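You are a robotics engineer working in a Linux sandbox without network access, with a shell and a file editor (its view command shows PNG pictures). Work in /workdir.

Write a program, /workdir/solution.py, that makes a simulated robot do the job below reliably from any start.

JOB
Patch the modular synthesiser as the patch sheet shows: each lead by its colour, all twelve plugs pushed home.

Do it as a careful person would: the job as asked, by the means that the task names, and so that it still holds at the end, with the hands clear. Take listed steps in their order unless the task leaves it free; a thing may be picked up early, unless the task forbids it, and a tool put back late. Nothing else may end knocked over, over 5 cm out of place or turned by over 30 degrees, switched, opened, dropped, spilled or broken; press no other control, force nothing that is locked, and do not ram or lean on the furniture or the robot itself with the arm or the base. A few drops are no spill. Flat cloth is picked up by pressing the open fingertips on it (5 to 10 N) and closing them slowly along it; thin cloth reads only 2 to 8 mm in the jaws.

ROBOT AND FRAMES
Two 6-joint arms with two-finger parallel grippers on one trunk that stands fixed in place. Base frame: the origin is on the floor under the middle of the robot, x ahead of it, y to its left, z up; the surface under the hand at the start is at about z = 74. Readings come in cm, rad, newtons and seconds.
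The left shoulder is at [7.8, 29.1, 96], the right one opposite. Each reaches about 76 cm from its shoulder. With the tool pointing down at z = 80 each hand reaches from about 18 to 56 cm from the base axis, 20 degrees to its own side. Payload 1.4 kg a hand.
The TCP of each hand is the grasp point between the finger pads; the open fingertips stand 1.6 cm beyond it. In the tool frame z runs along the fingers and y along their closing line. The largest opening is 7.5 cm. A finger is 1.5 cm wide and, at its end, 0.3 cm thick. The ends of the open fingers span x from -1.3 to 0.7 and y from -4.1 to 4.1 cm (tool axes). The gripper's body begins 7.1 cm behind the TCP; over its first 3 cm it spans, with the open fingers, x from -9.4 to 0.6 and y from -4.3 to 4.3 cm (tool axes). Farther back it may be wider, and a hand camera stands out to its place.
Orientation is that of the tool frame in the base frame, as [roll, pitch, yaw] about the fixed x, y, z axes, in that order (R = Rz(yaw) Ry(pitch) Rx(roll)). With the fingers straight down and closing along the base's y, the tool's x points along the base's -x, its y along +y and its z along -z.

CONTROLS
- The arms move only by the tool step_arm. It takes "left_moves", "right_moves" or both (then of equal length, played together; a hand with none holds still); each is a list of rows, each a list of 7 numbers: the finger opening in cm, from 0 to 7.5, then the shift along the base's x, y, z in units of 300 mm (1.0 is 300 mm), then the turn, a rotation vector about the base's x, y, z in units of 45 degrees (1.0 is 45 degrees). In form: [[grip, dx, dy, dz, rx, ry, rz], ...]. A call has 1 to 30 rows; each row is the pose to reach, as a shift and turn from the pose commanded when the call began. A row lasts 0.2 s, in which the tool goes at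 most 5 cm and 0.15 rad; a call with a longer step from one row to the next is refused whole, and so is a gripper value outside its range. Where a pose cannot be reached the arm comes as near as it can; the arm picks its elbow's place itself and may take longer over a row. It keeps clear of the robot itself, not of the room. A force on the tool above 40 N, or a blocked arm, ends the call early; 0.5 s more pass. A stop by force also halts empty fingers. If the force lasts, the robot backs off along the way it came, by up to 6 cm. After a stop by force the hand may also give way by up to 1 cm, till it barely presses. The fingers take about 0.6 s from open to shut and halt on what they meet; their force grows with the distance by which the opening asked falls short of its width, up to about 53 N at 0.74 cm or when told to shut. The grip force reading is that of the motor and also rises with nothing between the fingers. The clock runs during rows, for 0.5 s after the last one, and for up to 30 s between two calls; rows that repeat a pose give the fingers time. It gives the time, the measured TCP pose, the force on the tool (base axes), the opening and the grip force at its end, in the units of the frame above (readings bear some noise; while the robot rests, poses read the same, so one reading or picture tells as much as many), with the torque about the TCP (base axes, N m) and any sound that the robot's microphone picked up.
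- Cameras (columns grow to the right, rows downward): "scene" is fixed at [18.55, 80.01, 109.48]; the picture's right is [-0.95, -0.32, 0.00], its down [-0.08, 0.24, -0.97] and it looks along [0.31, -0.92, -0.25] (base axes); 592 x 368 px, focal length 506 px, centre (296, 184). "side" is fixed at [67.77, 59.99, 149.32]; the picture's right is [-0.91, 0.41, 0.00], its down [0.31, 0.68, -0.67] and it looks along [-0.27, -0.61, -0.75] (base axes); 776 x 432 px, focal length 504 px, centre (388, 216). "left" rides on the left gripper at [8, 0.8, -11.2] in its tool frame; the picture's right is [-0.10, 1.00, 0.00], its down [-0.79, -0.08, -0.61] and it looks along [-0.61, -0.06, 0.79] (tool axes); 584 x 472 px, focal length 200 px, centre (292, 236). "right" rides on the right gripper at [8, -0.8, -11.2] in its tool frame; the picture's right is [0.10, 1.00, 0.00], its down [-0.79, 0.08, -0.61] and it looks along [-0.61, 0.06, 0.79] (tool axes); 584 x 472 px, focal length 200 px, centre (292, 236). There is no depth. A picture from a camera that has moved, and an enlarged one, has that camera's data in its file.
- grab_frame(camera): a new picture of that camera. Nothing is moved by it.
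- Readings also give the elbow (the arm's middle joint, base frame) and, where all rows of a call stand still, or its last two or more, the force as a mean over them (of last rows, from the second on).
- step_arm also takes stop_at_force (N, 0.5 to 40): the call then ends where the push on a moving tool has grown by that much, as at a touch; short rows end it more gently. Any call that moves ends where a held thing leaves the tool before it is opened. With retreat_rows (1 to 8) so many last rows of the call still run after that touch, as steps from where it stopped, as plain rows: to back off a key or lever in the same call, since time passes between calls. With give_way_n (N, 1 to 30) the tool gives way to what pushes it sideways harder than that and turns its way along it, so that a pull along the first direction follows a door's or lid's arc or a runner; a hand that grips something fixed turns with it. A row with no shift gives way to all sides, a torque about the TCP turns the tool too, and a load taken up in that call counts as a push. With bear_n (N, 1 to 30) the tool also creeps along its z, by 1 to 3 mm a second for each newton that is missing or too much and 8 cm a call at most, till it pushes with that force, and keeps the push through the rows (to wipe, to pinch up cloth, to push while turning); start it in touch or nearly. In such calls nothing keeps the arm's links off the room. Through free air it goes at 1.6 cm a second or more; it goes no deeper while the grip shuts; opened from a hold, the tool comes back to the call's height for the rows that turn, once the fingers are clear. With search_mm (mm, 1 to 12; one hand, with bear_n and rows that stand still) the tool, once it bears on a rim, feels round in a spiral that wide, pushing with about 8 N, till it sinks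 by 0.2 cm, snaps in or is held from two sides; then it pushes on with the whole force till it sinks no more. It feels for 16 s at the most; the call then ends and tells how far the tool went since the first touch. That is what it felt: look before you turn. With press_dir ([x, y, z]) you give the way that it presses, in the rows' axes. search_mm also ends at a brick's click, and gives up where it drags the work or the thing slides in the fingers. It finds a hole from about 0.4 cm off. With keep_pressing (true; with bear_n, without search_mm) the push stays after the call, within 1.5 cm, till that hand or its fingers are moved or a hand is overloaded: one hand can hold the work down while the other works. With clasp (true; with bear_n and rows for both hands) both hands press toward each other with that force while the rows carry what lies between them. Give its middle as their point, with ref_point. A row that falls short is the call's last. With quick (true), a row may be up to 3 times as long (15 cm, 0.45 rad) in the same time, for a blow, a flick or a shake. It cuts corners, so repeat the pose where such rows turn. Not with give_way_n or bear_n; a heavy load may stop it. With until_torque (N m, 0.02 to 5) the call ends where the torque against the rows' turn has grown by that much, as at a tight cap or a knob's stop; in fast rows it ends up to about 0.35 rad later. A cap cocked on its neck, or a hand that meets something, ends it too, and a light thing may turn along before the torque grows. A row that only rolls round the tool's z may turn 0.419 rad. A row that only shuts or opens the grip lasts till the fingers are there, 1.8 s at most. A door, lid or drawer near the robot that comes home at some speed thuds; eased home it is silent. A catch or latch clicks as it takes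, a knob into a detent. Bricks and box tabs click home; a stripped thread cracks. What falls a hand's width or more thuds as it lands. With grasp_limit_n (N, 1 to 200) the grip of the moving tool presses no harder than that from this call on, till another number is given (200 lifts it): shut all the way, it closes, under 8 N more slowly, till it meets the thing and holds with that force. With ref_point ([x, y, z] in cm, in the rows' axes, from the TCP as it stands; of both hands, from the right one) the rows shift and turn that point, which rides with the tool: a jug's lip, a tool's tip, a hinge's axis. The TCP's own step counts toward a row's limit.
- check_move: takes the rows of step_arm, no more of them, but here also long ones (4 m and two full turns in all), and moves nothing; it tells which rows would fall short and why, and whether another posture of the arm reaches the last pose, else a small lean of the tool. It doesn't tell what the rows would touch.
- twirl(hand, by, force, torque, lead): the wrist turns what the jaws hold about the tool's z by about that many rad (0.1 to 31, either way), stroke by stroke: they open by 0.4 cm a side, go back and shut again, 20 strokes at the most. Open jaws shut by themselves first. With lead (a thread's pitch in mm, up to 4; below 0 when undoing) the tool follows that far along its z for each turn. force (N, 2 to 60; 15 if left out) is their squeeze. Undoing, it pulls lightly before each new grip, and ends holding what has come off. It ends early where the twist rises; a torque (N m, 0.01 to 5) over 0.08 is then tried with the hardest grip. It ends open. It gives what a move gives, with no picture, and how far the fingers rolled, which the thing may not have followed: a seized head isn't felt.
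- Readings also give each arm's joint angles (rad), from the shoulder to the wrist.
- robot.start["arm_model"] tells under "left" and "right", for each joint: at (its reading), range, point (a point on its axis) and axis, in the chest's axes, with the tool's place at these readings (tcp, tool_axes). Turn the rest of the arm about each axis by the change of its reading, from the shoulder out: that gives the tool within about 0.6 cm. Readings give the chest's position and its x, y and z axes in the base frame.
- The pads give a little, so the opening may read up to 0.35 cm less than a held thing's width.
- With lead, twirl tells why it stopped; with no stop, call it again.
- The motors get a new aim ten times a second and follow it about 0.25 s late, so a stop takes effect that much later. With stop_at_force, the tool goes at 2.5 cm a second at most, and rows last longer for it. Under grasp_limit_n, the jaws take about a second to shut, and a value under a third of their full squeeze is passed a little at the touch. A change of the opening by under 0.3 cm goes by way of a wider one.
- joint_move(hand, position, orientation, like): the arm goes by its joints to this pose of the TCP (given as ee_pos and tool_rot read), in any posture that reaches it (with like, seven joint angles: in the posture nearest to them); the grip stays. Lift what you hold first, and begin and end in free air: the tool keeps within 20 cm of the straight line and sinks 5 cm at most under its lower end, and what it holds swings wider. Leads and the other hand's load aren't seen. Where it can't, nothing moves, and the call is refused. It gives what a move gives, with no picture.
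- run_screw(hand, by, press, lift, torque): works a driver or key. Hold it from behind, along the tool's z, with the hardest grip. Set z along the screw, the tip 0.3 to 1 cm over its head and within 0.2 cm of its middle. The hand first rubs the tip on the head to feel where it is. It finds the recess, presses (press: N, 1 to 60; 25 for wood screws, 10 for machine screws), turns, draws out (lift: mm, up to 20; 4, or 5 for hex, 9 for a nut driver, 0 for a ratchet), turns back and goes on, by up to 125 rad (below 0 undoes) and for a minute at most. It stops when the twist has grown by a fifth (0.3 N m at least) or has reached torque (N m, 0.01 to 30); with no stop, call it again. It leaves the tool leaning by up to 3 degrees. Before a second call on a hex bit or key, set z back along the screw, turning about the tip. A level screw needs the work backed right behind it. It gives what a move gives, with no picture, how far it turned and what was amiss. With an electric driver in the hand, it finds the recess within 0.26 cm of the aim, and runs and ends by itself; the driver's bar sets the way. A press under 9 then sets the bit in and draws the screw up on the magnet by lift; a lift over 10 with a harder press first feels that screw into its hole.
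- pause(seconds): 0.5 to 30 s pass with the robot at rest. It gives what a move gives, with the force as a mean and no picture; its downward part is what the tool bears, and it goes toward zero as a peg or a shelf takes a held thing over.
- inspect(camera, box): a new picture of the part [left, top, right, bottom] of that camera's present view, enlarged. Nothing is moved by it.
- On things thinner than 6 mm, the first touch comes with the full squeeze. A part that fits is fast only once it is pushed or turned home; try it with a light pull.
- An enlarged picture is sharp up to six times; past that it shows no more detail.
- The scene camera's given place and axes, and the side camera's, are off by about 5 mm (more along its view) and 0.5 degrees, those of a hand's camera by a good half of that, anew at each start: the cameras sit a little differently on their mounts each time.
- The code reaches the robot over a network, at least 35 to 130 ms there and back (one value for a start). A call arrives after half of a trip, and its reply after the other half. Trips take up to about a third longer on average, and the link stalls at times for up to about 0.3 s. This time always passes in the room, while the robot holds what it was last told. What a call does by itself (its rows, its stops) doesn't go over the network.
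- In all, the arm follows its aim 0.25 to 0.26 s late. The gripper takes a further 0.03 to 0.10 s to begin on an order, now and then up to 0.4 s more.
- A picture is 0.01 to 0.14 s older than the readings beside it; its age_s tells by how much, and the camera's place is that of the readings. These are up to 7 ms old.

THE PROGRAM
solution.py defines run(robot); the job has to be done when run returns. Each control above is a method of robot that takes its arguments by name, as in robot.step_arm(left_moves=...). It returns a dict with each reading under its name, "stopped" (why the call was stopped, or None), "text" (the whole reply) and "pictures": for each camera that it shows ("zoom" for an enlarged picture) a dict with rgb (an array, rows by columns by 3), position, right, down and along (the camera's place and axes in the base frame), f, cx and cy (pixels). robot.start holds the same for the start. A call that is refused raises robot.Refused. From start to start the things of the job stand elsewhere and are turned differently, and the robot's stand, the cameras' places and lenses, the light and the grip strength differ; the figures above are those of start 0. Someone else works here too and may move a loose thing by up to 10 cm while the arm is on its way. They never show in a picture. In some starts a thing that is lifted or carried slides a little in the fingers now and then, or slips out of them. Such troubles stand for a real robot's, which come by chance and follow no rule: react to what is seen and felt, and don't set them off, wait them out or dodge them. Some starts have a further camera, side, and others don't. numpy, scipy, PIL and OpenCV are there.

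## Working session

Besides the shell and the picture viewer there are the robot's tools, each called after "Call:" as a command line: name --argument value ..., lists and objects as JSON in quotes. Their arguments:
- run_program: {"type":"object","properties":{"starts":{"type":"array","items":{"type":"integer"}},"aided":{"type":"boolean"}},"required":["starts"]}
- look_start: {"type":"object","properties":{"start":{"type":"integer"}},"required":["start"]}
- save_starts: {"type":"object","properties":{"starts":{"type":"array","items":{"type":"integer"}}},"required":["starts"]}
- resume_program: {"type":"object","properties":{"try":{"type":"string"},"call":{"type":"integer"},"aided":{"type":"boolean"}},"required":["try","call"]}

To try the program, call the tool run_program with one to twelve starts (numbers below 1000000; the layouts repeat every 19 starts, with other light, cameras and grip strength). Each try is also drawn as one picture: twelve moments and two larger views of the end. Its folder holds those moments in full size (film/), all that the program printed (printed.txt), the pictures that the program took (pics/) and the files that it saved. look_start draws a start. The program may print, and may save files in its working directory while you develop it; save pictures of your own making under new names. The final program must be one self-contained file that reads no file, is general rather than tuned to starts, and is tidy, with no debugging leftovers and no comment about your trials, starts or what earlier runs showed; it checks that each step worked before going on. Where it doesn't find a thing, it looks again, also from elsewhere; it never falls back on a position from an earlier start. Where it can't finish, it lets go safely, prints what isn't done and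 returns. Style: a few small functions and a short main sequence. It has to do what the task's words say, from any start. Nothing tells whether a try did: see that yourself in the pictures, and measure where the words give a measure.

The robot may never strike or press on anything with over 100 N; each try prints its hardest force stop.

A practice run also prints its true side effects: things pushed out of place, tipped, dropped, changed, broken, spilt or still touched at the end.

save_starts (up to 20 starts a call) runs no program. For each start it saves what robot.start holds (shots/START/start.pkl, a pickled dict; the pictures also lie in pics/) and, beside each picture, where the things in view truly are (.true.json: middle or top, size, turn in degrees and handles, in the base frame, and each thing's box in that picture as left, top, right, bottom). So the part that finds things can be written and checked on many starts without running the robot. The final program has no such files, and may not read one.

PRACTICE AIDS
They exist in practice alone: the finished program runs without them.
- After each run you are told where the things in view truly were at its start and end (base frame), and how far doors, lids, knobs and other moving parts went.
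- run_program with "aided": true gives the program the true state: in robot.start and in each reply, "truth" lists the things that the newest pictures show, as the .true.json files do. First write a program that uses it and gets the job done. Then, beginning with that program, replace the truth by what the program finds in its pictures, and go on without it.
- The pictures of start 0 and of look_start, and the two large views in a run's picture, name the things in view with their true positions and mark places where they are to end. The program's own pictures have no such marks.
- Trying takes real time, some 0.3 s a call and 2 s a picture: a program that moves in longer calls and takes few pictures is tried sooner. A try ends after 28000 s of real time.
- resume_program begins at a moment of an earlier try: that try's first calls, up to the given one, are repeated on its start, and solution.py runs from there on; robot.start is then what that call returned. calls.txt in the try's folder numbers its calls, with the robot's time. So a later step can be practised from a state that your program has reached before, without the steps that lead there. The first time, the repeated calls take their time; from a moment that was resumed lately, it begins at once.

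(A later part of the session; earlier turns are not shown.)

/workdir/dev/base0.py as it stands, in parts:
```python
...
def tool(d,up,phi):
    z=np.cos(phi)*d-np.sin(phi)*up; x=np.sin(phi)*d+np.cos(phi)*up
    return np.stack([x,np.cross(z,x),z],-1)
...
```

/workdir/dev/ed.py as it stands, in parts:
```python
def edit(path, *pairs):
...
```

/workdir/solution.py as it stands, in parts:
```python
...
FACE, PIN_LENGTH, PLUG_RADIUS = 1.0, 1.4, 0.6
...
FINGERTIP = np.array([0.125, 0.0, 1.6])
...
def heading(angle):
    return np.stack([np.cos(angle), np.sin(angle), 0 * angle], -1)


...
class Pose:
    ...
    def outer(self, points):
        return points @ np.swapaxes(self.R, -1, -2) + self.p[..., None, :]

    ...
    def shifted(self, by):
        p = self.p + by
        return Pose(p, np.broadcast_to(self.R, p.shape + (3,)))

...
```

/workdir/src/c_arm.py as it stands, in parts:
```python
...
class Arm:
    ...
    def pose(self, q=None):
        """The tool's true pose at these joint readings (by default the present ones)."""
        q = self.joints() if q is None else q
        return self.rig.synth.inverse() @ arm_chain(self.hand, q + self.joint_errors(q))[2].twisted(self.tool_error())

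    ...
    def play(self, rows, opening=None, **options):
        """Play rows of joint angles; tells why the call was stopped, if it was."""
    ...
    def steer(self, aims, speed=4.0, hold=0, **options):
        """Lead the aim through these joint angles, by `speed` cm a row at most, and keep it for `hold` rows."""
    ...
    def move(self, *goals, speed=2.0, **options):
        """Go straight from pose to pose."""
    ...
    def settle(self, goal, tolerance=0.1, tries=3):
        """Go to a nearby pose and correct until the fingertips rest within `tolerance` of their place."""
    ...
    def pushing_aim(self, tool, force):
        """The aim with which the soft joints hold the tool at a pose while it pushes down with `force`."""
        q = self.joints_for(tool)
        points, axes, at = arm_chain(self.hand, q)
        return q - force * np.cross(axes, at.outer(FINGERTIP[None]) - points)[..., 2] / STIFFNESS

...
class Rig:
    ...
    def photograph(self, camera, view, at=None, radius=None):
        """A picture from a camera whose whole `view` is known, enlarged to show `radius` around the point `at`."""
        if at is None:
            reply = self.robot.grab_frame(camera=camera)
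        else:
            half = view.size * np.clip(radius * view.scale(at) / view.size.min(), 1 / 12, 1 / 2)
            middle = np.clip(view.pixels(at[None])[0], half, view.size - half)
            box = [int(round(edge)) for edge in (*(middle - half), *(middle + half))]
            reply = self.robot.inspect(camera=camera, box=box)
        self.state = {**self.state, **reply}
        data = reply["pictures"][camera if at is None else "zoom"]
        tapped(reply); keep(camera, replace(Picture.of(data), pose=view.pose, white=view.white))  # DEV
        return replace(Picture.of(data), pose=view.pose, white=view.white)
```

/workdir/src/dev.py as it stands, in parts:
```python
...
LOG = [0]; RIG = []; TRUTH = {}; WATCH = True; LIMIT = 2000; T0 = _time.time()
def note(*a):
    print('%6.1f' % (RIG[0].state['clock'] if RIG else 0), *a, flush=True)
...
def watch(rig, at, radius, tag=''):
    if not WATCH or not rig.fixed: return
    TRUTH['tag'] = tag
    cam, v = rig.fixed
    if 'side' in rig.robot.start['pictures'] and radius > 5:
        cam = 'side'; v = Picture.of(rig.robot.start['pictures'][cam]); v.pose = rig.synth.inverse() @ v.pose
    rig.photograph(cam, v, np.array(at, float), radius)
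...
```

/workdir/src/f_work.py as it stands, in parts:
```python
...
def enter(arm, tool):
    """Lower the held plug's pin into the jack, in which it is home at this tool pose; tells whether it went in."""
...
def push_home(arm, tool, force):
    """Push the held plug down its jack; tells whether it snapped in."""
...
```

```bash
cd /workdir && cat src/f_work.py src/dev.py dev/b.sh dev/x.py dev/p.sh dev/ed.py dev/sh.py
```

```text
# ---------------------------------------------------------------- handling plugs

def choose_grip(rig, colour, plugs):
    """The best grip on one of the plugs, and the jack it goes to; no jack if it must first be laid down elsewhere."""
    def worth(grip, jack=None):
        moved = norm(grip.plug.p - JACKS[jack]) - min(norm(plug.p - JACKS[jack]) for plug in plugs) if jack else 15
        return grip.merit + 1.2 * (grip.arm is rig.busy) - 0.12 * moved

    choices = [(worth(grip, jack), grip, jack) for arm in rig.arms for jack in LEADS[colour][2:] if jack not in rig.seated
               for grip in inserting_grips(arm, plugs, jack) if grip]
    if max((merit for merit, _, _ in choices), default=0) < 3.5:
        grips = [carrying_grip(arm, plug) for arm in rig.arms for plug in plugs]
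        choices += [(worth(grip), grip, None) for grip in grips if grip]
    for merit, grip, jack in sorted(choices, key=lambda c: -c[0])[:3]: note('  choice %.1f' % merit, grip.text, jack, grip.plug.p)  # DEV
    if not choices:
        raise Trouble(f"the {colour} plug can't be gripped where it lies")
    return max(choices, key=lambda choice: choice[0])[1:]


def approach(grip):
    """Stop short of a plug with the jaws open, and look."""
    arm = grip.arm
    if not arm.looks:
        survey(arm.rig, np.array(list(JACKS.values())), np.array([-14, grip.plug.p[1] / 2, 24]), [arm])
    arm.opening = grip.opening
    go(arm, within_reach(arm, grip.tool, 5 * grip.back), stand=stand_behind(grip.plug))
    arm.look()


def take(grip, plug):
    """Close the jaws on a plug, whose pose may differ a little from the grip's."""
    arm = grip.arm
    tool = aligned(grip.plug, plug) @ grip.plug.inverse() @ grip.tool
    arm.settle(tool.shifted(1.5 * grip.back), 0.25, 1)
    arm.settle(tool, 0.15, 2)
    width = arm.set_opening(0)
    note('width', width)  # DEV
    watch(arm.rig, plug.p, 7, 'took')  # DEV
    arm.grip = grip
    if not 0.9 < width < 1.35:
        release(arm, 4 * grip.back)
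        raise Trouble("the jaws didn't close on the plug alone")


def release(arm, away):
    arm.set_opening(OPEN)
    arm.grip = None
    arm.move(within_reach(arm, arm.pose(), away))


def pick_up(rig, colour):
    """Find a loose plug of a lead and lift it; gives the grip and the jack, as choose_grip does."""
    plugs = find_loose_plugs(rig, colour)
    for leeway in (1, 1.7, 2.4):
        grip, jack = choose_grip(rig, colour, plugs)
        approach(grip)
        plug = locate_plug(grip.arm, colour, grip.plug)
        if not plug:
            break
        report(rig, colour, 'close', plug)  # DEV
        if norm(plug.p - grip.plug.p) < 1.2 * leeway and norm(plug.R[:, 2] - grip.plug.R[:, 2]) < 0.17 * leeway:
            take(grip, plug)
            grip.arm.move(within_reach(grip.arm, grip.arm.pose(), 4 * grip.back))
            return grip, jack
        plugs = [plug]
    raise Trouble(f"the {colour} plug isn't where it was seen")


def trail(arm, length, tail, goal):
    """Lift a whole lead clear of the synth, set its end down at `tail` and draw it out toward the tool pose `goal`."""
    here, top = arm.pose(), length + 9
    above = np.array([min(here.p[0], 12), here.p[1], top])
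    landing = tail + (length + 2) * Z
    way = [Pose(here.p + share * (above - here.p), here.R) for share in (0.25, 0.5, 1)]
    way += [Pose(place, goal.R) for place in (np.r_[tail[:2], top], landing, (landing + goal.p) / 2 + 2 * Z)]
    arm.follow([tipped_to_reach(arm, tool) for tool in way], speed=3)
    watch(arm.rig, tail + 8 * Z, 25, 'trail')  # DEV


def tether(rig, colour):
    """For a lead with one plug in: the place and the length within which its other plug must stay."""
    return next(((JACKS[jack] + 3 * Z, LEADS[colour][1] - 2) for jack in rig.jacks_of(colour)), None)


def lay_down(grip, colour):
    """Lay the held plug where it can be taken again for inserting."""
    arm, length, limit = grip.arm, LEADS[colour][1], tether(grip.arm.rig, colour)
    place = best_place(grip, limit and limit[0], length)
    if not place:
        raise Trouble(f"there is no place to lay the {colour} plug")
    tool = place @ grip.held.inverse()
    if not limit:
        trail(arm, length, place.p - length * place.R[:, 2], tool)
    go(arm, within_reach(arm, tool, 2.5 * Z), tether=limit)
    arm.settle(tool.shifted(0.1 * Z), 0.2, 2)
    release(arm, 5 * Z)
    watch(arm.rig, place.p, 20, 'laid')  # DEV


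def hover_over(grip, colour, jack):
    """Carry the held plug over a jack and see how it sits in the jaws; gives its pose when home, and in the jaws."""
    arm, rig = grip.arm, grip.arm.rig
    for _ in range(2):
        home = best_seat(arm, grip.held, jack)[0]
        tool = home @ grip.held.inverse()
        go(arm, tool.shifted(max(4.5, 4 - arm.camera(tool).p[2]) * Z), tether=tether(rig, colour))
        if arm.look()[1]:
            break
        find_synth(rig)
    plug = arm.pose() @ grip.held
    fit = fit_plug(arm.zoom(plug.p, 2.8), colour, plug, held_spread(arm.pose(), plug), BESIDE_JAWS)
    if not fit.shows(6) or abs(arm.width() - 1.1) > 0.25:
        raise Trouble(f"the {colour} plug has slipped in the jaws")
    held = arm.pose().inverse() @ fit.plug
    report(rig, colour, 'in hand', fit.plug)  # DEV
    arm.settle(aligned(fit.plug, home).shifted(2.3 * Z) @ held.inverse(), 0.3, 1)
    plug = fit_from_side(rig, colour, arm.pose() @ held, 2 * fit.covariance + spread(0.01, 0.05))
    report(rig, colour, 'from side', plug)  # DEV
    note('held', grip.held.twist_to(arm.pose().inverse() @ plug)[3:], np.degrees(grip.held.twist_to(arm.pose().inverse() @ plug)[:3]))  # DEV
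    return aligned(plug, home), arm.pose().inverse() @ plug


def enter(arm, tool):
    """Lower the held plug's pin into the jack, in which it is home at this tool pose; tells whether it went in."""
    def height():
        note('  at', arm.pose().p - tool.p, arm.rig.state[arm.hand + '_ft_force'])  # DEV
        return (arm.pose().p - tool.p)[2]

    arm.settle(tool.shifted((PIN_LENGTH + 0.3) * Z), 0.06)
    arm.move(tool.shifted((PIN_LENGTH - 0.25) * Z), speed=0.3)
    for force in (5, 7, 7):
        if height() < 0.9:
            return True
        arm.steer([arm.pushing_aim(arm.pose().shifted(-0.2 * Z), force)], speed=1.5)
    if height() > 0.9:
        watch(arm.rig, tool.p, 3, 'search')  # DEV
        arm.play([arm.aim] * 2, bear_n=15, search_mm=4, press_dir=[0, 0, -1])
    return height() < 1.0


def push_home(arm, tool, force):
    """Push the held plug down its jack; tells whether it snapped in."""
    snaps = arm.rig.snaps
    tool = replace(tool, p=np.r_[arm.pose().p[:2], tool.p[2] + 0.25])
    arm.steer([arm.pushing_aim(tool, force)], speed=3, hold=2)
    note('  pushed', arm.pose().p - tool.p + 0.25 * Z, arm.rig.state[arm.hand + '_ft_force'], arm.rig.snaps - snaps)  # DEV
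    arm.steer([arm.pushing_aim(replace(tool, p=arm.pose().p), 1)])
    return arm.rig.snaps > snaps


def leave_plug(arm):
    release(arm, Z - 6 * unit(arm.pose().R[:, 2] * [1, 1, 0]))


def insert(grip, colour, jack):
    """Put the held plug into a jack and let go of it."""
    arm, rig = grip.arm, grip.arm.rig
    snaps = rig.snaps
    for _ in range(2):
        home, held = hover_over(grip, colour, jack)
        tool = home @ held.inverse()
        if enter(arm, tool):
            rig.seated[jack] = colour
            push_home(arm, tool, 20)
            leave_plug(arm)
            watch(rig, JACKS[jack] + [-4, 0, 2], 14, 'left')  # DEV
            report(rig, colour, 'SEATED ' + jack, home)  # DEV
            if rig.snaps == snaps:
                press_again(rig, jack, 0.5)
            return
        arm.move(tool.shifted(4 * Z))
    raise Trouble(f"the {colour} plug doesn't enter {jack}")


def press_again(rig, jack, height):
    """Take hold of a plug that stands `height` above home in its jack, and push it home."""
    plug = home_pose(jack).shifted(height * Z)
    grips = [grip for arm in rig.arms for grip in inserting_grips(arm, [plug], jack, spare=jack) if grip]
    if not grips:
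        raise Trouble(f"the plug in {jack} can't be reached")
    grip = max(grips, key=lambda grip: grip.merit + 1.2 * (grip.arm is rig.busy))
    note('AGAIN', jack, grip.text)  # DEV
    approach(grip)
    take(grip, plug)
    grip.arm.grip = None
    push_home(grip.arm, grip.arm.pose().shifted(-height * Z), 28)
    leave_plug(grip.arm)


# ---------------------------------------------------------------- the job

def plug_in(rig, colour):
    """Plug in one more end of a lead, or lay it where that can be done."""
    grip, jack = pick_up(rig, colour)
    if not jack:
        return lay_down(grip, colour)
    if grip.plug.p[0] > 3 and not rig.jacks_of(colour):
        length = LEADS[colour][1]
        tail = np.array([-2, JACKS[jack][1] - np.sign(JACKS[jack][1]) * (length - 2), 0])
        trail(grip.arm, length, tail, best_seat(grip.arm, grip.held, jack)[0].shifted(6 * Z) @ grip.held.inverse())
    insert(grip, colour, jack)


def let_go(rig, colour):
    """After trouble: lay down what is held, open the jaws and see that the synth is where it was."""
    arm = rig.busy
    if arm and arm.grip and arm.width() > 0.2:
        with suppress(Trouble, rig.robot.Refused):
            lay_down(arm.grip, colour)
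    if arm and arm.opening < OPEN:
        with suppress(Trouble, rig.robot.Refused):
            release(arm, 3 * Z - 3 * arm.pose().R[:, 2])
    find_synth(rig)


def attempt(step, rig, colour, *arguments):
    try:
        step(rig, *arguments)
        rig.failures = 0
    except (Trouble, rig.robot.Refused) as trouble:
        print(f"{colour}: {trouble}")
        watch(rig, np.array([-6, 0, 0]), 25, 'trouble')  # DEV
        rig.failures += 1
        let_go(rig, colour)


def patch(rig):
    for colour in LEADS:
        for _ in range(7):
            if len(rig.jacks_of(colour)) < 2 and rig.failures < 4:
                note('=====', colour, len(rig.jacks_of(colour)))  # DEV
                attempt(plug_in, rig, colour, colour)
        rig.failures = 0


def check(rig):
    """Look at every plug, and press on those that stand high; gives the jacks that were not in order."""
    faulty = [jack for _, _, *jacks in LEADS.values() for jack in jacks if jack not in rig.seated]
    for jack, height in plug_heights(rig).items():
        if height is None:
            del rig.seated[jack]
        elif height > LOOSE:
            attempt(press_again, rig, rig.seated[jack], jack, height)
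        else:
            continue
        faulty.append(jack)
    return faulty


def run(robot):
    rig = Rig(robot)
    RIG.append(rig)  # DEV
    for arm in rig.arms:
        park(arm)
    if not any(find_synth(rig) for _ in range(3)):
        return print("Nothing is patched: the synthesiser isn't in view.")
    faulty = list(JACKS)
    for _ in range(ROUNDS):
        patch(rig)
        with suppress(Trouble, robot.Refused):
            faulty = check(rig)
        if not faulty:
            break
    park(rig.busy)
    print("Not sure to be home: " + ", ".join(faulty) if faulty else "All twelve plugs are home.")

import pickle, time as _time
np.set_printoptions(precision=2, suppress=True, linewidth=190)
LOG = [0]; RIG = []; TRUTH = {}; WATCH = True; LIMIT = 2000; T0 = _time.time()
def note(*a):
    print('%6.1f' % (RIG[0].state['clock'] if RIG else 0), *a, flush=True)
def dump(d):
    with open('log.pkl', 'ab') as f: pickle.dump(d, f)
def tapped(reply):
    if LOG[0] < 2: note('keys', [k for k in reply][:8])
    TRUTH['now'] = reply.get('truth') or []
    if 'heard' in reply: note('HEARD in picture', reply['heard'])
    return reply
def keep(cam, picture):
    if not RIG: return
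    rig = RIG[0]; n = LOG[0]; LOG[0] += 1
    d = dict(kind='pic', n=n, cam=cam, tag=TRUTH.pop('tag', ''), rgb=cv2.imencode('.png', picture.rgb)[1], p=picture.pose.p, R=picture.pose.R, f=picture.f, centre=picture.centre, white=picture.white, truth=TRUTH.get('now'), clock=rig.state['clock'], seated=dict(rig.seated))
    for arm in rig.arms:
        if arm.hand == cam or (arm is rig.busy and cam not in HANDS):
            if rig.synth: d.update(hand=arm.hand, tool=(arm.pose().p, arm.pose().R), read=(arm.reading().p, arm.reading().R), opening=arm.opening, errors=arm.errors.copy(), doubt=arm.doubt.copy())
    if rig.synth: d.update(synth=(rig.synth.p, rig.synth.R))
    dump(d); note('pic', n, cam, d['tag'], 'real %d' % (_time.time() - T0))
def relog(picture, tag):
    if RIG: dump(dict(kind='re', n=LOG[0] - 1, tag=tag, p=picture.pose.p, R=picture.pose.R, white=picture.white))
    if tag == 'UNLOCATED': note(tag)
def fitlog(picture, colour, guess, prior, fit):
    plug = fit.plug
    if RIG: dump(dict(kind='fit', n=LOG[0] - 1, f=picture.f, colour=colour, guess=(guess.p, guess.R), prior=prior, plug=(plug.p, plug.R), cov=fit.covariance, ok=fit.fitting > .4))
    note('  fit' if prior is not None else '  best', colour, '%.1f %.1f' % (fit.fitting[:6].sum(), fit.fitting.sum()), plug.p, plug.R[:, 2])
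def watch(rig, at, radius, tag=''):
    if not WATCH or not rig.fixed: return
    TRUTH['tag'] = tag
    cam, v = rig.fixed
    if 'side' in rig.robot.start['pictures'] and radius > 5:
        cam = 'side'; v = Picture.of(rig.robot.start['pictures'][cam]); v.pose = rig.synth.inverse() @ v.pose
    rig.photograph(cam, v, np.array(at, float), radius)
def report(rig, colour, tag, plug):
    T = [(rig.synth.inner(np.array([t['centre']]))[0], t.get('tilt')) for t in TRUTH.get('now') or [] if t['name'] == colour + ' plug']
    t = min(T, key=lambda t: norm(t[0] - plug.p), default=None)
    note(tag, colour, plug.p, plug.R[:, 2], *(('| err', plug.p - t[0], 'tilt %.0f/%s' % (np.degrees(np.arccos(min(1, abs(plug.R[2, 2])))), t[1])) if t else ()))
def played(arm, n):
    s = arm.rig.state
    if s['clock'] > LIMIT: raise SystemExit
    if s['stopped']: note('STOP', s['stopped'][:150])
    if 'heard' in s: note('HEARD', s['heard'])
    off = (arm.aim - arm.joints()) / SLACK
    if abs(off).max() > 2.5: note('  lag', off.round(1), s[arm.hand + '_ft_force'])
    dump(dict(kind='move', clock=s['clock'], hand=arm.hand, n=n, aim=arm.aim, q=arm.joints(), F=s[arm.hand + '_ft_force'], width=arm.width(), text=s['text'][:300] if s['stopped'] else ''))
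#!/bin/bash
# build an experiment: library + dev helpers + experiment
cd /workdir; cat src/[a-y]_*.py src/dev.py "$@" > solution.py; python3 -m py_compile solution.py
LIMIT = 125
#!/bin/bash
# p.sh RUN [from to] : filtered print
awk -v a=${2:-0} -v b=${3:-9999} '{t=$1+0; if ($1 ~ /^[0-9.]+$/) last=t; if (last>=a && last<=b) print}' runs/$1*/printed.txt | grep -v -e ' guess ' -e ' way cost' -e '  lag' $V | cut -c1-${W:-160}
def edit(path, *pairs):
    path='/workdir/src/'+path if '/' not in path else path
    s=open(path).read()
    for a,b in pairs:
        if isinstance(a,tuple):
            i=s.index(a[0]); j=s.index(a[1],i+1) if a[1] else len(s); s=s[:i]+b+s[j:]
        else:
            assert a in s,(path,a); s=s.replace(a,b)
    open(path,'w').write(s)
#!/usr/bin/env python3
# sh.py run [idx...|tag]  montage of logged pictures, with fits drawn
import sys; sys.path.insert(0,'/workdir/dev')
from u import *
def readall(run):
    L=[]
    with open(sorted(glob.glob(f'/workdir/runs/{run}/log.pkl') or glob.glob(f'/workdir/runs/{run}*/log.pkl'))[-1],'rb') as f:
        while True:
            try: L.append(pickle.load(f))
            except (EOFError,pickle.UnpicklingError): break
    return L
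def readlog(run):
    P=[]
    for e in readall(run):
        k=e.get('kind','pic')
        if k=='pic': e['fits']=[]; P.append(e)
        elif k=='re': P[e['n']].update(tag=e['tag'] or P[e['n']]['tag'],p0=P[e['n']]['p'],R0=P[e['n']]['R'],p=e['p'],R=e['R'],white=e['white'])
        elif k=='fit':
            n=e['n']
            while P[n]['f']!=e['f']: n-=1
            P[n]['fits'].append(e)
    return P
def img(e): return cv2.imdecode(e['rgb'],1)
if __name__=='__main__':
    __name__='x'; exec(open('/workdir/dev/lib.py').read())
    L=readlog(sys.argv[1]); idx=[]
    for a in sys.argv[2:]:
        if not a[0].isdigit(): idx+=[i for i,e in enumerate(L) if e['tag']==a]
        elif '-' in a: x,y=a.split('-'); idx+=range(int(x),min(len(L),int(y)+1))
        else: idx.append(int(a))
    idx=sorted(idx) or range(len(L)); n=len(idx); cols=min(n,2 if n==4 else 3 if n<=6 else 4 if n<=12 else 5 if n<=20 else 6 if n<=30 else 8)
    ims=[]
    for i in idx:
        p=pic(L[i]); o=(255*(p.rgb/255.)**.75).astype(np.uint8).copy()
        for f in L[i]['fits'][-1:] if len({f['colour'] for f in L[i]['fits']})==1 and len(L[i]['fits'])<4 else L[i]['fits']: draw_plug(p,Pose(*f['plug']),f['ok'],o,1 if n<7 else 1.5)
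        ims.append(cv2.resize(o,None,fx=584/o.shape[1],fy=584/o.shape[1],interpolation=cv2.INTER_AREA))
    save('a',mont(ims,cols,min(1,1700/584/cols),[f"{i} {L[i]['tag']} {L[i]['clock']:.0f}s" for i in idx]))
```

```bash
cd /workdir && cat dev/e8.py; cat dev/mock.py | head -80; ls runs; cat runs/012_start0/printed.txt | grep -v guess | sed -n 1,140p | cut -c1-170
```

```text
def rub(arm, tool, force, pattern, **o):
    arm.steer([arm.pushing_aim(tool.shifted(np.r_[xy, 0]), force) for xy in pattern], speed=9, **o)
def run(robot):
    rig = Rig(robot); RIG.append(rig)
    for arm in rig.arms: park(arm)
    find_synth(rig)
    rng = np.random.default_rng(int(abs(robot.start['left_ee_pos'][1]) * 100))
    colour = ['red', 'purple', 'blue', 'yellow'][rng.integers(4)]
    for _ in range(3):
        grip, jack = pick_up(rig, colour)
        if jack: break
        lay_down(grip, colour)
    arm = grip.arm
    home, held = hover_over(grip, colour, jack)
    tool = home @ held.inverse()
    tip = held.outer(np.array([[0, 0, 2.4]]))
    def at(): return arm.pose().outer(tip)[0] - JACKS[jack]
    bias = np.zeros(3); ins = []
    for trial in range(14):
        v = (trial + rng.integers(1) + int(colour < 'q')) % 4
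        off = bias + (trial > 0) * rng.uniform(.15, .38) * heading(np.array(rng.uniform(0, 6.3)))
        T = tool.shifted(off)
        arm.settle(T.shifted(1.75 * Z), 0.08, 3)
        a0 = at()
        arm.move(T.shifted(1.1 * Z), speed=0.35)
        a1 = at()
        T = arm.pose().shifted(-0.1 * Z)
        force = (2, 1, 2, 2)[v]
        arm.steer([arm.pushing_aim(T, force)], hold=1)
        a2 = at(); t0 = rig.state['clock']
        if a2[2] > -.5:
            k = np.arange(1, 21)
            if v in (0, 1): rub(arm, T, force, list((np.linspace(.35, .9, 20)[:, None] * heading(k * np.pi / 3)[:, :2])) + [[0, 0]])
            elif v == 2: rub(arm, T, force, [s * .9 * heading(np.array(a))[:2] for a in np.arange(5) * 0.63 * 2 for s in (1, 1, -1, -1)] + [[0, 0]])
            else: rub(arm, T, force, list((np.linspace(.5, 1.4, 20)[:, None] * heading(k * np.pi / 3)[:, :2])) + [[0, 0]])
        a3 = at()
        if a3[2] > -.5: watch(rig, JACKS[jack] + Z, 2, 'miss')
        else:
            ins.append(a3 * [1, 1, 0]); bias = np.median(ins, 0)
        note('TRIAL', 'v%d' % v, 'hover', a0, 'touch', a1, 'press', a2, 'rub', a3, 'DIRECT' if a2[2] < -.5 else 'IN' if a3[2] < -.5 else 'MISS', 'w', arm.width())
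        arm.steer([arm.joints()]); arm.move(Pose(arm.pose().p, tool.R).shifted((0.8 - at()[2]) * Z), speed=0.6)
    plug = arm.pose() @ held
    fit = fit_plug(arm.zoom(plug.p, 2.8), colour, plug, held_spread(arm.pose(), plug), BESIDE_JAWS)
    note('slid', plug.twist_to(fit.plug))
LIMIT = 220
exec(open('/workdir/dev/t10.py').read().split("if __name__")[0])
import copy,traceback
def dump(d): pass
def keep(*a): pass
WATCH=False
class Mock:
    class Refused(Exception): pass
    def __init__(s,i):
        s.i=i; s.start=start(i); s.st={k:v for k,v in s.start.items() if k!='pictures'}; s.st['text']=''; s.st['stopped']=None
        s.P={h:Pose(np.array(s.st[h+'_ee_pos']),Rotation.from_euler('xyz',s.st[h+'_tool_rot']).as_matrix()) for h in HANDS}; s.low=9
    def grab_frame(s,camera): return dict(pictures={camera:s.start['pictures'][camera]})
    def inspect(s,camera,box):
        p=dict(s.start['pictures'][camera]); l,t,r,b=box; W=p['rgb'].shape[1]; k=W/(r-l)
        assert 0<=l<r<=W and 0<=t<b<=p['rgb'].shape[0],box
        p.update(rgb=cv2.resize(p['rgb'][t:b,l:r],None,fx=k,fy=k,interpolation=cv2.INTER_CUBIC),f=p['f']*k,cx=(p['cx']-l)*k,cy=(p['cy']-t)*k)
        return dict(pictures=dict(zoom=p))
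    def step_arm(s,left_moves=None,right_moves=None,**o):
        h,M=('left',left_moves) if left_moves else ('right',right_moves); M=np.array(M); assert len(M)<=30
        P0=s.P[h]; last=P0; rig=RIG[0]
        for m in M:
            P=P0.twisted(np.r_[m[4:]*np.pi/4,m[1:4]*30]); t=last.twist_to(P); last=P
            if norm(t[:3])>.15 or norm(t[3:])>5: print('ROW TOO LONG',t); raise SystemExit
            if rig.synth and rig.busy and not {'enter','push_home','leave_plug'}&{f.name for f in traceback.extract_stack()}:
                c=clearances(rig.busy,(rig.synth.inverse()@P)[None],rig.busy.opening,stand=24,spare=None)[0,TIPS:].min()
                if c<-.3 and not any(norm((rig.synth.inverse()@P).p-JACKS[j])<8 for j in rig.seated): print('   COLLISION',round(c,2),(rig.synth.inverse()@P).p,traceback.extract_stack()[-5].name)
        s.P[h]=P; s.st=dict(s.st); s.st['clock']+=.7+.2*len(M); s.st.pop('heard',0)
        q=joint_angles(h,P); q=q-np.clip(q-joint_angles(h,Pose(np.array(s.st[h+'_ee_pos']),Rotation.from_euler('xyz',s.st[h+'_tool_rot']).as_matrix())),-SLACK,SLACK); P=arm_chain(h,q)[2]
        if traceback.extract_stack()[-4].name in('enter','push_home'): P=RIG[0].busy.reading().shifted(-.3*Z)
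        s.st[h+'_ee_pos']=P.p; s.st[h+'_tool_rot']=Rotation.from_matrix(P.R).as_euler('xyz'); s.st[h+'_gripper_width']=max(M[-1,0],1.06)
        if traceback.extract_stack()[-4].name=='push_home': s.st['heard']='snap'
        return s.st
def look(self):
    self.looks+=1; return Picture(self.lens.rgb,self.camera(),self.lens.f,self.lens.centre),True
Arm.look=look
W={}
def guess_plugs(picture,colour):
    rig=RIG[0]
    if not W: W.update(plugs(rig.robot.i,rig))
    js=rig.jacks_of(colour)
    if js and W[colour][0].p[2]<-4.3 or js and len(W[colour])==2:
        J=JACKS[js[0]]; d=heading(np.array(np.pi+.8*np.sign(J[1]))); p=J+d*(LEADS[colour][1]-9); p[2]=-3.4; W[colour]=[pointing(p,d-.7*Z)]
    return [p for p in W[colour] if picture.shows(picture.pixels(p.p[None]))[0] and (box_distance(p.p+np.linspace(0,.5,30)[:,None]*(picture.pose.p-p.p),*CASE)>0).all()]
def locate_plug(arm,colour,rough,from_side=False): return rough
def fit_plug(picture,colour,guess,prior,visible=None): return guess,prior/4,np.ones(30,bool)
_bp=best_place
def best_place(grip,other,length):
    r=_bp(grip,other,length)
    for c in W:
        if r and any(norm(p.p-grip.plug.p)<.01 for p in W[c]): W[c]=[r]+([pointing(r.p-(length+4)*r.R[:,2],-r.R[:,2])] if other is None else [])
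    return r
for i in map(int,sys.argv[1:]):
    RIG.clear(); W.clear(); t=time.time(); print('#### layout',i); run(Mock(i)); print('cpu',time.time()-t)
002_start1
003_start0
004_start0
005_start0
005_start19
006_start0
007_start0
008_start0
008_start105
008_start20
008_start46
009_start0
010_start0
010_start2
010_start5
010_start9
011_start0
011_start2
011_start5
011_start9
012_start0
012_start2
012_start3
012_start5
012_start7
012_start9
   4.6 keys ['stopped', 'text', '2.01 times; it has an f, cx and cy of its own', 'truth', 'pictures']
   4.6 pic 0 scene  real 8
   4.6 panel 419 504 211 236 doubt 6.5 [-0.35 -0.25  0.35] [-1.32  2.22  0.34]
   4.6 SYNTH [53.98  7.48 79.  ] 0.5612743282388835
   4.6 survey left [-16.   0.  26.] ['9.2', '9.0'] [-17.5    1.97  32.76]
   4.6 way cost 2.1 (2.1) [0. 0. 0.] [0. 0. 0.]
  10.3 keys ['stopped', 'text', 'taken', 'truth', 'pictures']
  10.3 pic 1 left  real 16
  10.3 panel 299 504 174 236 doubt 17.5 [1.91 4.25 1.89] [ 1.05 -0.53  0.51]
  10.3 pic 2 left  real 18
  10.3   fit purple 5.7 24.6 [-8.81 17.61 -4.82] [ 0.04  1.   -0.02]
  10.3    starts 24(-0.02,-4.8) 11(0.86,-4.8) 13(0.71,-5.0) 23(-0.00,-4.9) 24(-0.18,-4.6) 28(-0.00,-4.4)
  10.3   best purple 5.8 23.8 [-8.89 17.43 -4.44] [ 0.04  1.   -0.  ]
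  10.3 found purple [-8.89 17.43 -4.44] [ 0.04  1.   -0.  ] | err [ 0.01 -0.48 -0.04] tilt 90/90
  10.3 pic 3 left  real 20
  10.3   fit purple 4.7 21.7 [-10.34 -20.24  -3.18] [-0.01 -0.98 -0.2 ]
  10.3    starts 21(-0.20,-3.2) 16(0.86,-4.2) 17(0.80,-4.6) 23(0.04,-4.8) 23(-0.11,-4.2) 28(-0.00,-4.4)
  10.3   best purple 3.0 24.2 [-10.11 -20.96  -4.43] [-0.04 -1.   -0.  ]
  10.3 found purple [-10.11 -20.96  -4.43] [-0.04 -1.   -0.  ] | err [-0.03 -0.59 -0.03] tilt 90/90
  10.3   choice 6.2 l phi71 tilt7 skew0 e0.46 aside0.02 gap0.75 fault0.00 m5.0 ENV OUT [-8.89 17.43 -4.44]
  10.3   choice 5.1 r phi70 tilt-6 skew0 e0.49 aside-0.02 gap0.64 fault0.01 m5.1 AMP LEVEL [-10.11 -20.96  -4.43]
  10.3   choice 3.9 r phi70 tilt-8 skew0 e0.46 aside0.00 gap0.74 fault0.00 m5.1 ENV OUT [-10.11 -20.96  -4.43]
  10.3 way cost 1.1 (1.1) [0. 0. 0.] [0. 0. 3.]
  16.9 pic 4 left  real 29
  16.9 panel 250 498 135 226 doubt 5.4 [-0.73 -0.07  0.27] [ 0.52 -0.12 -0.33]
  16.9 pic 5 left  real 32
  16.9   fit purple 4.7 25.7 [-8.91 17.43 -4.47] [0.04 1.   0.  ]
  16.9    starts 26(0.00,-4.5) 16(0.33,-4.5) 24(0.12,-4.5) 22(-0.37,-4.4) 21(-0.60,-4.4) 29(-0.00,-4.4)
  16.9   best purple 5.7 25.1 [-8.92 17.43 -4.43] [ 0.04  1.   -0.  ]
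  16.9 close purple [-8.92 17.43 -4.43] [ 0.04  1.   -0.  ] | err [-0.02 -0.48 -0.03] tilt 90/90
  19.0 settle 0 0.18 [ 0.15 -0.07  0.06] [-0.02 -0.24  0.05]
  20.7   lag [ 1.6  2.1 -1.5 -3.9 -1.2  0.6] [-3.3, -0.5, 5.0]
  21.5   lag [ 0.9  2.6 -0.7 -5.5 -0.6  0.5] [-1.5, -2.0, 6.1]
  21.5 settle 1 0.18 [ 0.11  0.01 -0.23] [-0.18 -0.13 -0.01]
  22.5   lag [ 0.9  2.5 -0.9 -6.2 -0.5  0.5] [-2.8, -0.8, 4.6]
  22.5 width 1.04
  22.5 pic 6 side took real 41
  23.8 way cost 1.1 (1.1) [-5.  0.  3.] [-5.  0.  0.]
  26.6   lag [-1.6 -1.1  1.2 -3.2  1.5 -1.3] [0.6, 0.1, -0.1]
  29.2 pic 7 left  real 62
  29.2 panel 236 460 110 206 doubt 6.2 [ 0.71  0.06 -0.78] [-0.13 -0.14 -0.47]
  29.2 pic 8 left  real 65
  29.2   fit purple 3.9 13.8 [-3.18  3.24  6.2 ] [ 0.01  0.02 -1.  ]
  29.2 in hand purple [-3.18  3.24  6.2 ] [ 0.01  0.02 -1.  ] | err [ 0.06 -0.52  0.  ] tilt 1/1
  32.1 settle 0 0.06 [ 0.02  0.06 -0.03] [0.14 0.15 0.03]
  32.1 pic 9 scene  real 73
  32.1   fit purple 5.8 15.3 [-3.52  3.46  3.3 ] [-0.04 -0.   -1.  ]
  32.1 from side purple [-3.52  3.46  3.3 ] [-0.04 -0.   -1.  ] | err [-0.08 -0.6  -0.  ] tilt 2/1
  32.1 held [0.26 0.01 0.11] [-0.21  1.56  0.49]
  36.0 settle 2 0.12 [ 0.03 -0.09  0.09] [-0.07 -0.12 -0.07]
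  39.3 pic 10 scene miss real 92
  39.3 TRIAL v1 hover [-0.04  0.1   0.25] touch [ 0.01 -0.08 -0.14] press [-0.01 -0.07 -0.15] rub [-0.03 -0.11 -0.17] MISS w 1.04
  44.7 settle 2 0.16 [ 0.08 -0.08  0.18] [-0.22 -0.25 -0.04]
  47.0   lag [-0.1  1.1  0.8  6.1 -0.9  0.4] [-1.5, -0.7, 3.7]
  48.0   lag [-0.1  1.1  0.8  6.1 -0.9  0.4] [-0.5, -0.3, 3.3]
  48.0 pic 11 scene miss real 115
  48.0 TRIAL v2 hover [ 0.13 -0.18  0.17] touch [ 0.28 -0.41 -0.11] press [ 0.26 -0.34 -0.18] rub [ 0.26 -0.34 -0.17] MISS w 1.04
  53.7 settle 2 0.10 [-0.05 -0.03  0.13] [-0.21 -0.25 -0.02]
  56.6   lag [-0.2  1.   0.8  6.5 -0.4 -0. ] [0.3, 0.2, 2.2]
  57.8   lag [-0.1  1.   1.   6.2 -1.5 -0. ] [0.5, 0.1, 1.0]
  57.8 pic 12 scene miss real 143
  57.8 TRIAL v3 hover [-0.14 -0.18  0.21] touch [-0.15 -0.21 -0.35] press [-0.15 -0.2  -0.42] rub [-0.09 -0.09 -0.36] MISS w 1.04
  63.3 settle 2 0.06 [ 0.04 -0.04  0.04] [ 0.1   0.19 -0.04]
  65.4   lag [ 0.3  1.2  0.7  6.1 -0.5  0.3] [0.2, -1.1, 1.8]
  66.4   lag [-0.1  0.9  0.6  6.7  0.4  0.3] [0.3, 0.0, 0.6]
  66.4 pic 13 scene miss real 169
  66.4 TRIAL v0 hover [-0.06  0.21  0.31] touch [ 0.02  0.04 -0.17] press [-0.05 -0.02 -0.2 ] rub [-0.1  -0.04 -0.39] MISS w 1.04
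  69.8   lag [ 1.   1.1  1.1 -3.1 -0.5  1.2] [-0.7, -0.6, 1.9]
  70.6   lag [ 0.6  0.4  0.4 -2.9  0.2  0.4] [0.0, -0.1, -0.7]
  71.4 settle 2 0.07 [-0.    0.06 -0.03] [ 0.09 -0.    0.06]
  73.8   lag [-0.   0.7  0.3  3.3  0.2 -0.1] [-0.8, -0.1, 2.7]
  74.8   lag [ 0.1  0.6  0.2  3.8  0.8 -0.2] [-1.6, 0.1, 1.6]
  74.8 pic 14 scene miss real 191
  74.8 TRIAL v1 hover [0.07 0.23 0.38] touch [ 0.07  0.18 -0.17] press [ 0.05  0.12 -0.18] rub [ 0.04 -0.02 -0.18] MISS w 1.04
  80.1 settle 2 0.18 [-0.06 -0.17  0.02] [ 0.04  0.14 -0.18]
  82.7   lag [-0.1  0.9  0.9  6.4 -0.5  0.2] [0.5, 0.7, 2.9]
  83.7   lag [-0.1  0.9  0.9  6.4 -0.5  0.2] [1.2, 0.8, 3.2]
  83.7 pic 15 scene miss real 215
  83.7 TRIAL v2 hover [-0.03 -0.03  0.33] touch [-0.12 -0.21 -0.36] press [-0.12 -0.2  -0.48] rub [-0.12 -0.2  -0.48] MISS w 1.04
  88.2 settle 2 0.05 [-0.03 -0.03 -0.05] [ 0.21  0.26 -0.1 ]
  90.6   lag [ 0.4  1.1  0.9  6.  -0.7  0.3] [0.1, -0.5, 1.6]
  91.8   lag [ 2.6  1.   0.4  7.2 -3.   0.4] [-0.4, -0.9, 3.6]
  91.8 pic 16 scene miss real 234
  91.8 TRIAL v3 hover [ 0.29 -0.2   0.41] touch [ 0.4  -0.24 -0.1 ] press [ 0.36 -0.32 -0.17] rub [ 0.1  -0.42 -0.16] MISS w 1.04
  95.8 settle 1 0.07 [0.01 0.03 0.09] [-0.09 -0.11  0.05]
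  98.6   lag [ 0.6  1.   0.8  6.7 -1.   0.1] [-0.1, 0.9, 2.3]
  99.5   lag [ 0.6  1.   0.8  6.8 -0.9  0.1] [-0.7, 0.6, 4.0]
  99.5 pic 17 scene miss real 254
  99.5 TRIAL v0 hover [ 0.1  -0.12  0.25] touch [ 0.08 -0.1  -0.19] press [ 0.02 -0.16 -0.24] rub [ 0.01 -0.19 -0.26] MISS w 1.04
 102.8   lag [-0.4  1.1 -0.8 -2.6  1.  -1.1] [-1.7, 0.7, 2.0]
 102.8 settle 0 0.07 [-0.   -0.06  0.06] [-0.22 -0.28 -0.05]
 104.0   lag [-0.4  1.3 -0.8 -3.   0.7 -1. ] [-4.2, 1.7, 4.2]
 104.9   lag [-0.3  0.7  0.4  2.5 -0.1 -0. ] [-2.5, 0.5, 1.5]
 105.9   lag [ 0.1  0.6  0.4  2.9  0.  -0.1] [-1.2, -0.6, 1.9]
 105.9 pic 18 scene miss real 269
 105.9 TRIAL v1 hover [ 0.04 -0.16  0.29] touch [-0.05 -0.09 -0.38] press [-0.06 -0.04 -0.43] rub [-0.09 -0.13 -0.48] MISS w 1.04
 109.0   lag [-1.   1.1 -0.9 -3.3  0.9 -1.2] [-0.3, -0.1, 0.8]
 111.3 settle 2 0.09 [0.05 0.04 0.12] [-0.21 -0.09 -0.  ]
 113.4   lag [ 0.2  1.1  0.9  5.1 -1.   0.3] [0.0, -0.3, 1.1]
 114.4   lag [-0.3  1.1  0.8  5.3 -0.5  0. ] [0.0, 0.0, -0.2]
 114.4 pic 19 scene miss real 290
 114.4 TRIAL v2 hover [-0.12 -0.3   0.23] touch [ 0.02 -0.1  -0.24] press [-0.08 -0.03 -0.41] rub [-0.04 -0.   -0.41] MISS w 1.04
 116.5   lag [ 0.9 -1.7  0.6  3.6 -1.1 -0.3] [1.0, 0.3, -1.1]
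 119.0 settle 2 0.06 [ 0.   -0.    0.09] [-0.11 -0.21 -0.08]
 121.6   lag [-0.2  1.   0.7  7.  -0.5 -0.1] [0.0, 0.5, 2.5]
 122.8   lag [ 0.6  0.9  0.6  6.5 -2.7 -0.2] [0.0, 0.3, 2.3]
 122.8 pic 20 scene miss real 310
 122.8 TRIAL v3 hover [-0.08 -0.24  0.25] touch [-0.07 -0.38 -0.15] press [-0.07 -0.34 -0.22] rub [-0.16 -0.12 -0.26] MISS w 1.04
 128.2   lag [ 0.2 -1.2 -0.2 -2.9 -0.5 -0. ] [-0.2, -0.4, -1.6]
 128.2 settle 2 0.21 [-0.   -0.15  0.23] [-0.24 -0.42 -0.01]
 131.0   lag [-0.4  0.9  0.8  6.8 -0.1  0.1] [0.4, -0.7, 2.8]
 132.0   lag [-0.5  0.9  0.7  6.3  1.4  0.2] [1.3, -0.8, 1.1]
 132.0 pic 21 scene miss real 333
 132.0 TRIAL v0 hover [-0.11  0.31  0.11] touch [-0.06 -0.03 -0.18] press [-0.06 -0.01 -0.31] rub [-0.13 -0.17 -0.43] MISS w 1.04
 136.3 settle 1 0.05 [-0.01 -0.02  0.07] [-0.16 -0.01 -0.13]
 138.9   lag [ 0.4  0.7  0.3  3.1 -0.3  0.1] [0.4, -0.3, 2.3]
 139.9   lag [-0.2  0.6  0.4  3.4  0.4  0.1] [-0.3, 0.1, 0.9]
 139.9 pic 22 scene miss real 352
 139.9 TRIAL v1 hover [0.27 0.15 0.28] touch [ 0.42  0.03 -0.11] press [ 0.38 -0.05 -0.13] rub [ 0.43 -0.05 -0.13] MISS w 1.04
 145.4 settle 2 0.21 [ 0.04 -0.18  0.15] [-0.11 -0.13 -0.14]
 147.8   lag [-0.6  1.3  0.7  5.6 -0.2  0.4] [0.1, -0.4, 2.6]
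 148.8   lag [-0.5  1.3  0.7  5.6 -0.2  0.4] [-1.3, -0.1, 2.5]
 148.8 pic 23 scene miss real 375
 148.8 TRIAL v2 hover [0.07 0.36 0.19] touch [ 0.24 -0.02 -0.1 ] press [ 0.22  0.07 -0.14] rub [ 0.21  0.05 -0.15] MISS w 1.04
 150.8 pic 24 left  real 380
 150.8   fit purple 2.9 11.8 [-3.    3.68  3.39] [ 0.01 -0.01 -1.  ]
 150.8 slid [-0.01 -0.01  0.    0.14 -0.02  0.13]
```

```bash
cd /workdir && cat > /tmp/e.py <<'EOF'
exec(open('dev/ed.py').read())
edit('f_work.py', (('def enter(', 'def push_home('), '''def enter(arm, tool):
    """Lower the held plug's pin into the jack in which it is home at this tool pose; tells whether it went in.

    A pin that rests beside the hole is rubbed round in a spiral.
    """
    def sinks():
        note('  at', arm.pose().p - tool.p)  # DEV
        here = replace(tool, p=np.r_[arm.pose().p[:2], tool.p[2]])
        arm.steer([arm.pushing_aim(here.shifted(height * Z), force) for height, force in ((1.2, 1.5), (0.7, 6))], 1.0, 1)
        note('  pressed', arm.pose().p - tool.p, arm.rig.state[arm.hand + '_ft_force'])  # DEV
        return arm.pose().p[2] - tool.p[2] < 0.7

    arm.settle(tool.shifted((PIN_LENGTH + 0.3) * Z), 0.07)
    arm.move(tool.shifted((PIN_LENGTH - 0.1) * Z), speed=0.35)
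    if sinks():
        note('DIRECT')  # DEV
        return True
    watch(arm.rig, arm.pose().outer(FINGERTIP[None])[0] - 1.5 * Z, 2.5, 'miss')  # DEV
    spiral = np.r_[np.linspace(0.5, 1.5, 26), 0.7, 0][:, None] * heading(np.arange(28) * np.pi / 3)
    aims = arm.pushing_aim(tool.shifted(spiral + 1.2 * Z), 2)
    arm.steer(aims[:1])
    arm.play(aims)
    return sinks()


'''))
edit('c_arm.py', ('''        self.state = {**self.state, **reply}
''', ''))
edit('dev.py', ("""    print('%6.1f' % (RIG[0].state['clock'] if RIG else 0), *a, flush=True)
""", """    with open('notes.txt', 'a') as f: _print('%6.1f' % (RIG[0].state['clock'] if RIG else 0), *a, file=f)
_print = print
def print(*a):
    note('PRINT', *a); _print('%.0f' % (RIG[0].state['clock'] if RIG else 0), *a, flush=True)
"""), ("""    if LOG[0] < 2: note('keys', [k for k in reply][:8])
""", ""))
EOF
python3 /tmp/e.py; echo "LIMIT = 900" > dev/x.py; sed -i 's/printed.txt/notes.txt/' dev/p.sh; bash dev/b.sh dev/x.py; cat dev/lib.py; tail -5 solution.py
```

```text
import sys,glob; sys.path.insert(0,'/workdir/dev')
from u import *
from sh import readlog,img
for f in sorted(glob.glob('/workdir/src/[a-y]_*.py'))+['/workdir/src/dev.py']: exec(compile(open(f).read(),f,'exec'))
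def pic(e): 
    p=Picture(img(e),Pose(e['p'],e['R']),e['f'],e['centre'],np.ones(3)*e.get('white',1.)/np.mean(e.get('white',1.))); return p
def start(i): return pickle.load(open(f'/workdir/shots/{i}/start.pkl','rb'))
def draw_plug(p,plug,ok=None,o=None,k=1):
    if o is None: o=(255*(p.rgb/255.)**.75).astype(np.uint8).copy()
    uv=p.pixels(plug_outline(plug,p.pose.p)[0])
    for j,u in enumerate(uv):
        cv2.circle(o,(int(u[0]*16-8),int(u[1]*16-8)),int(32*k),(0,255,0) if ok is None or j>=len(ok) or ok[j] else (255,0,255),-1,cv2.LINE_AA,4)
    u=p.pixels(plug.outer(np.array([[0,0,2.4]])))[0]; cv2.circle(o,(int(u[0]*16-8),int(u[1]*16-8)),int(48*k),(0,255,255),1,cv2.LINE_AA,4)
    return o
def table_white(p):
    g=np.array([[x,y,-5] for x in np.arange(-21,-8,1.) for y in np.arange(-24,24,1.)]); uv=p.pixels(g); uv=uv[p.shows(uv,2)]
    return np.median(sample(p.rgb,uv),0)
    if 'heard' in s: note('HEARD', s['heard'])
    off = (arm.aim - arm.joints()) / SLACK
    if abs(off).max() > 2.5: note('  lag', off.round(1), s[arm.hand + '_ft_force'])
    dump(dict(kind='move', clock=s['clock'], hand=arm.hand, n=n, aim=arm.aim, q=arm.joints(), F=s[arm.hand + '_ft_force'], width=arm.width(), text=s['text'][:300] if s['stopped'] else ''))
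LIMIT = 900
```

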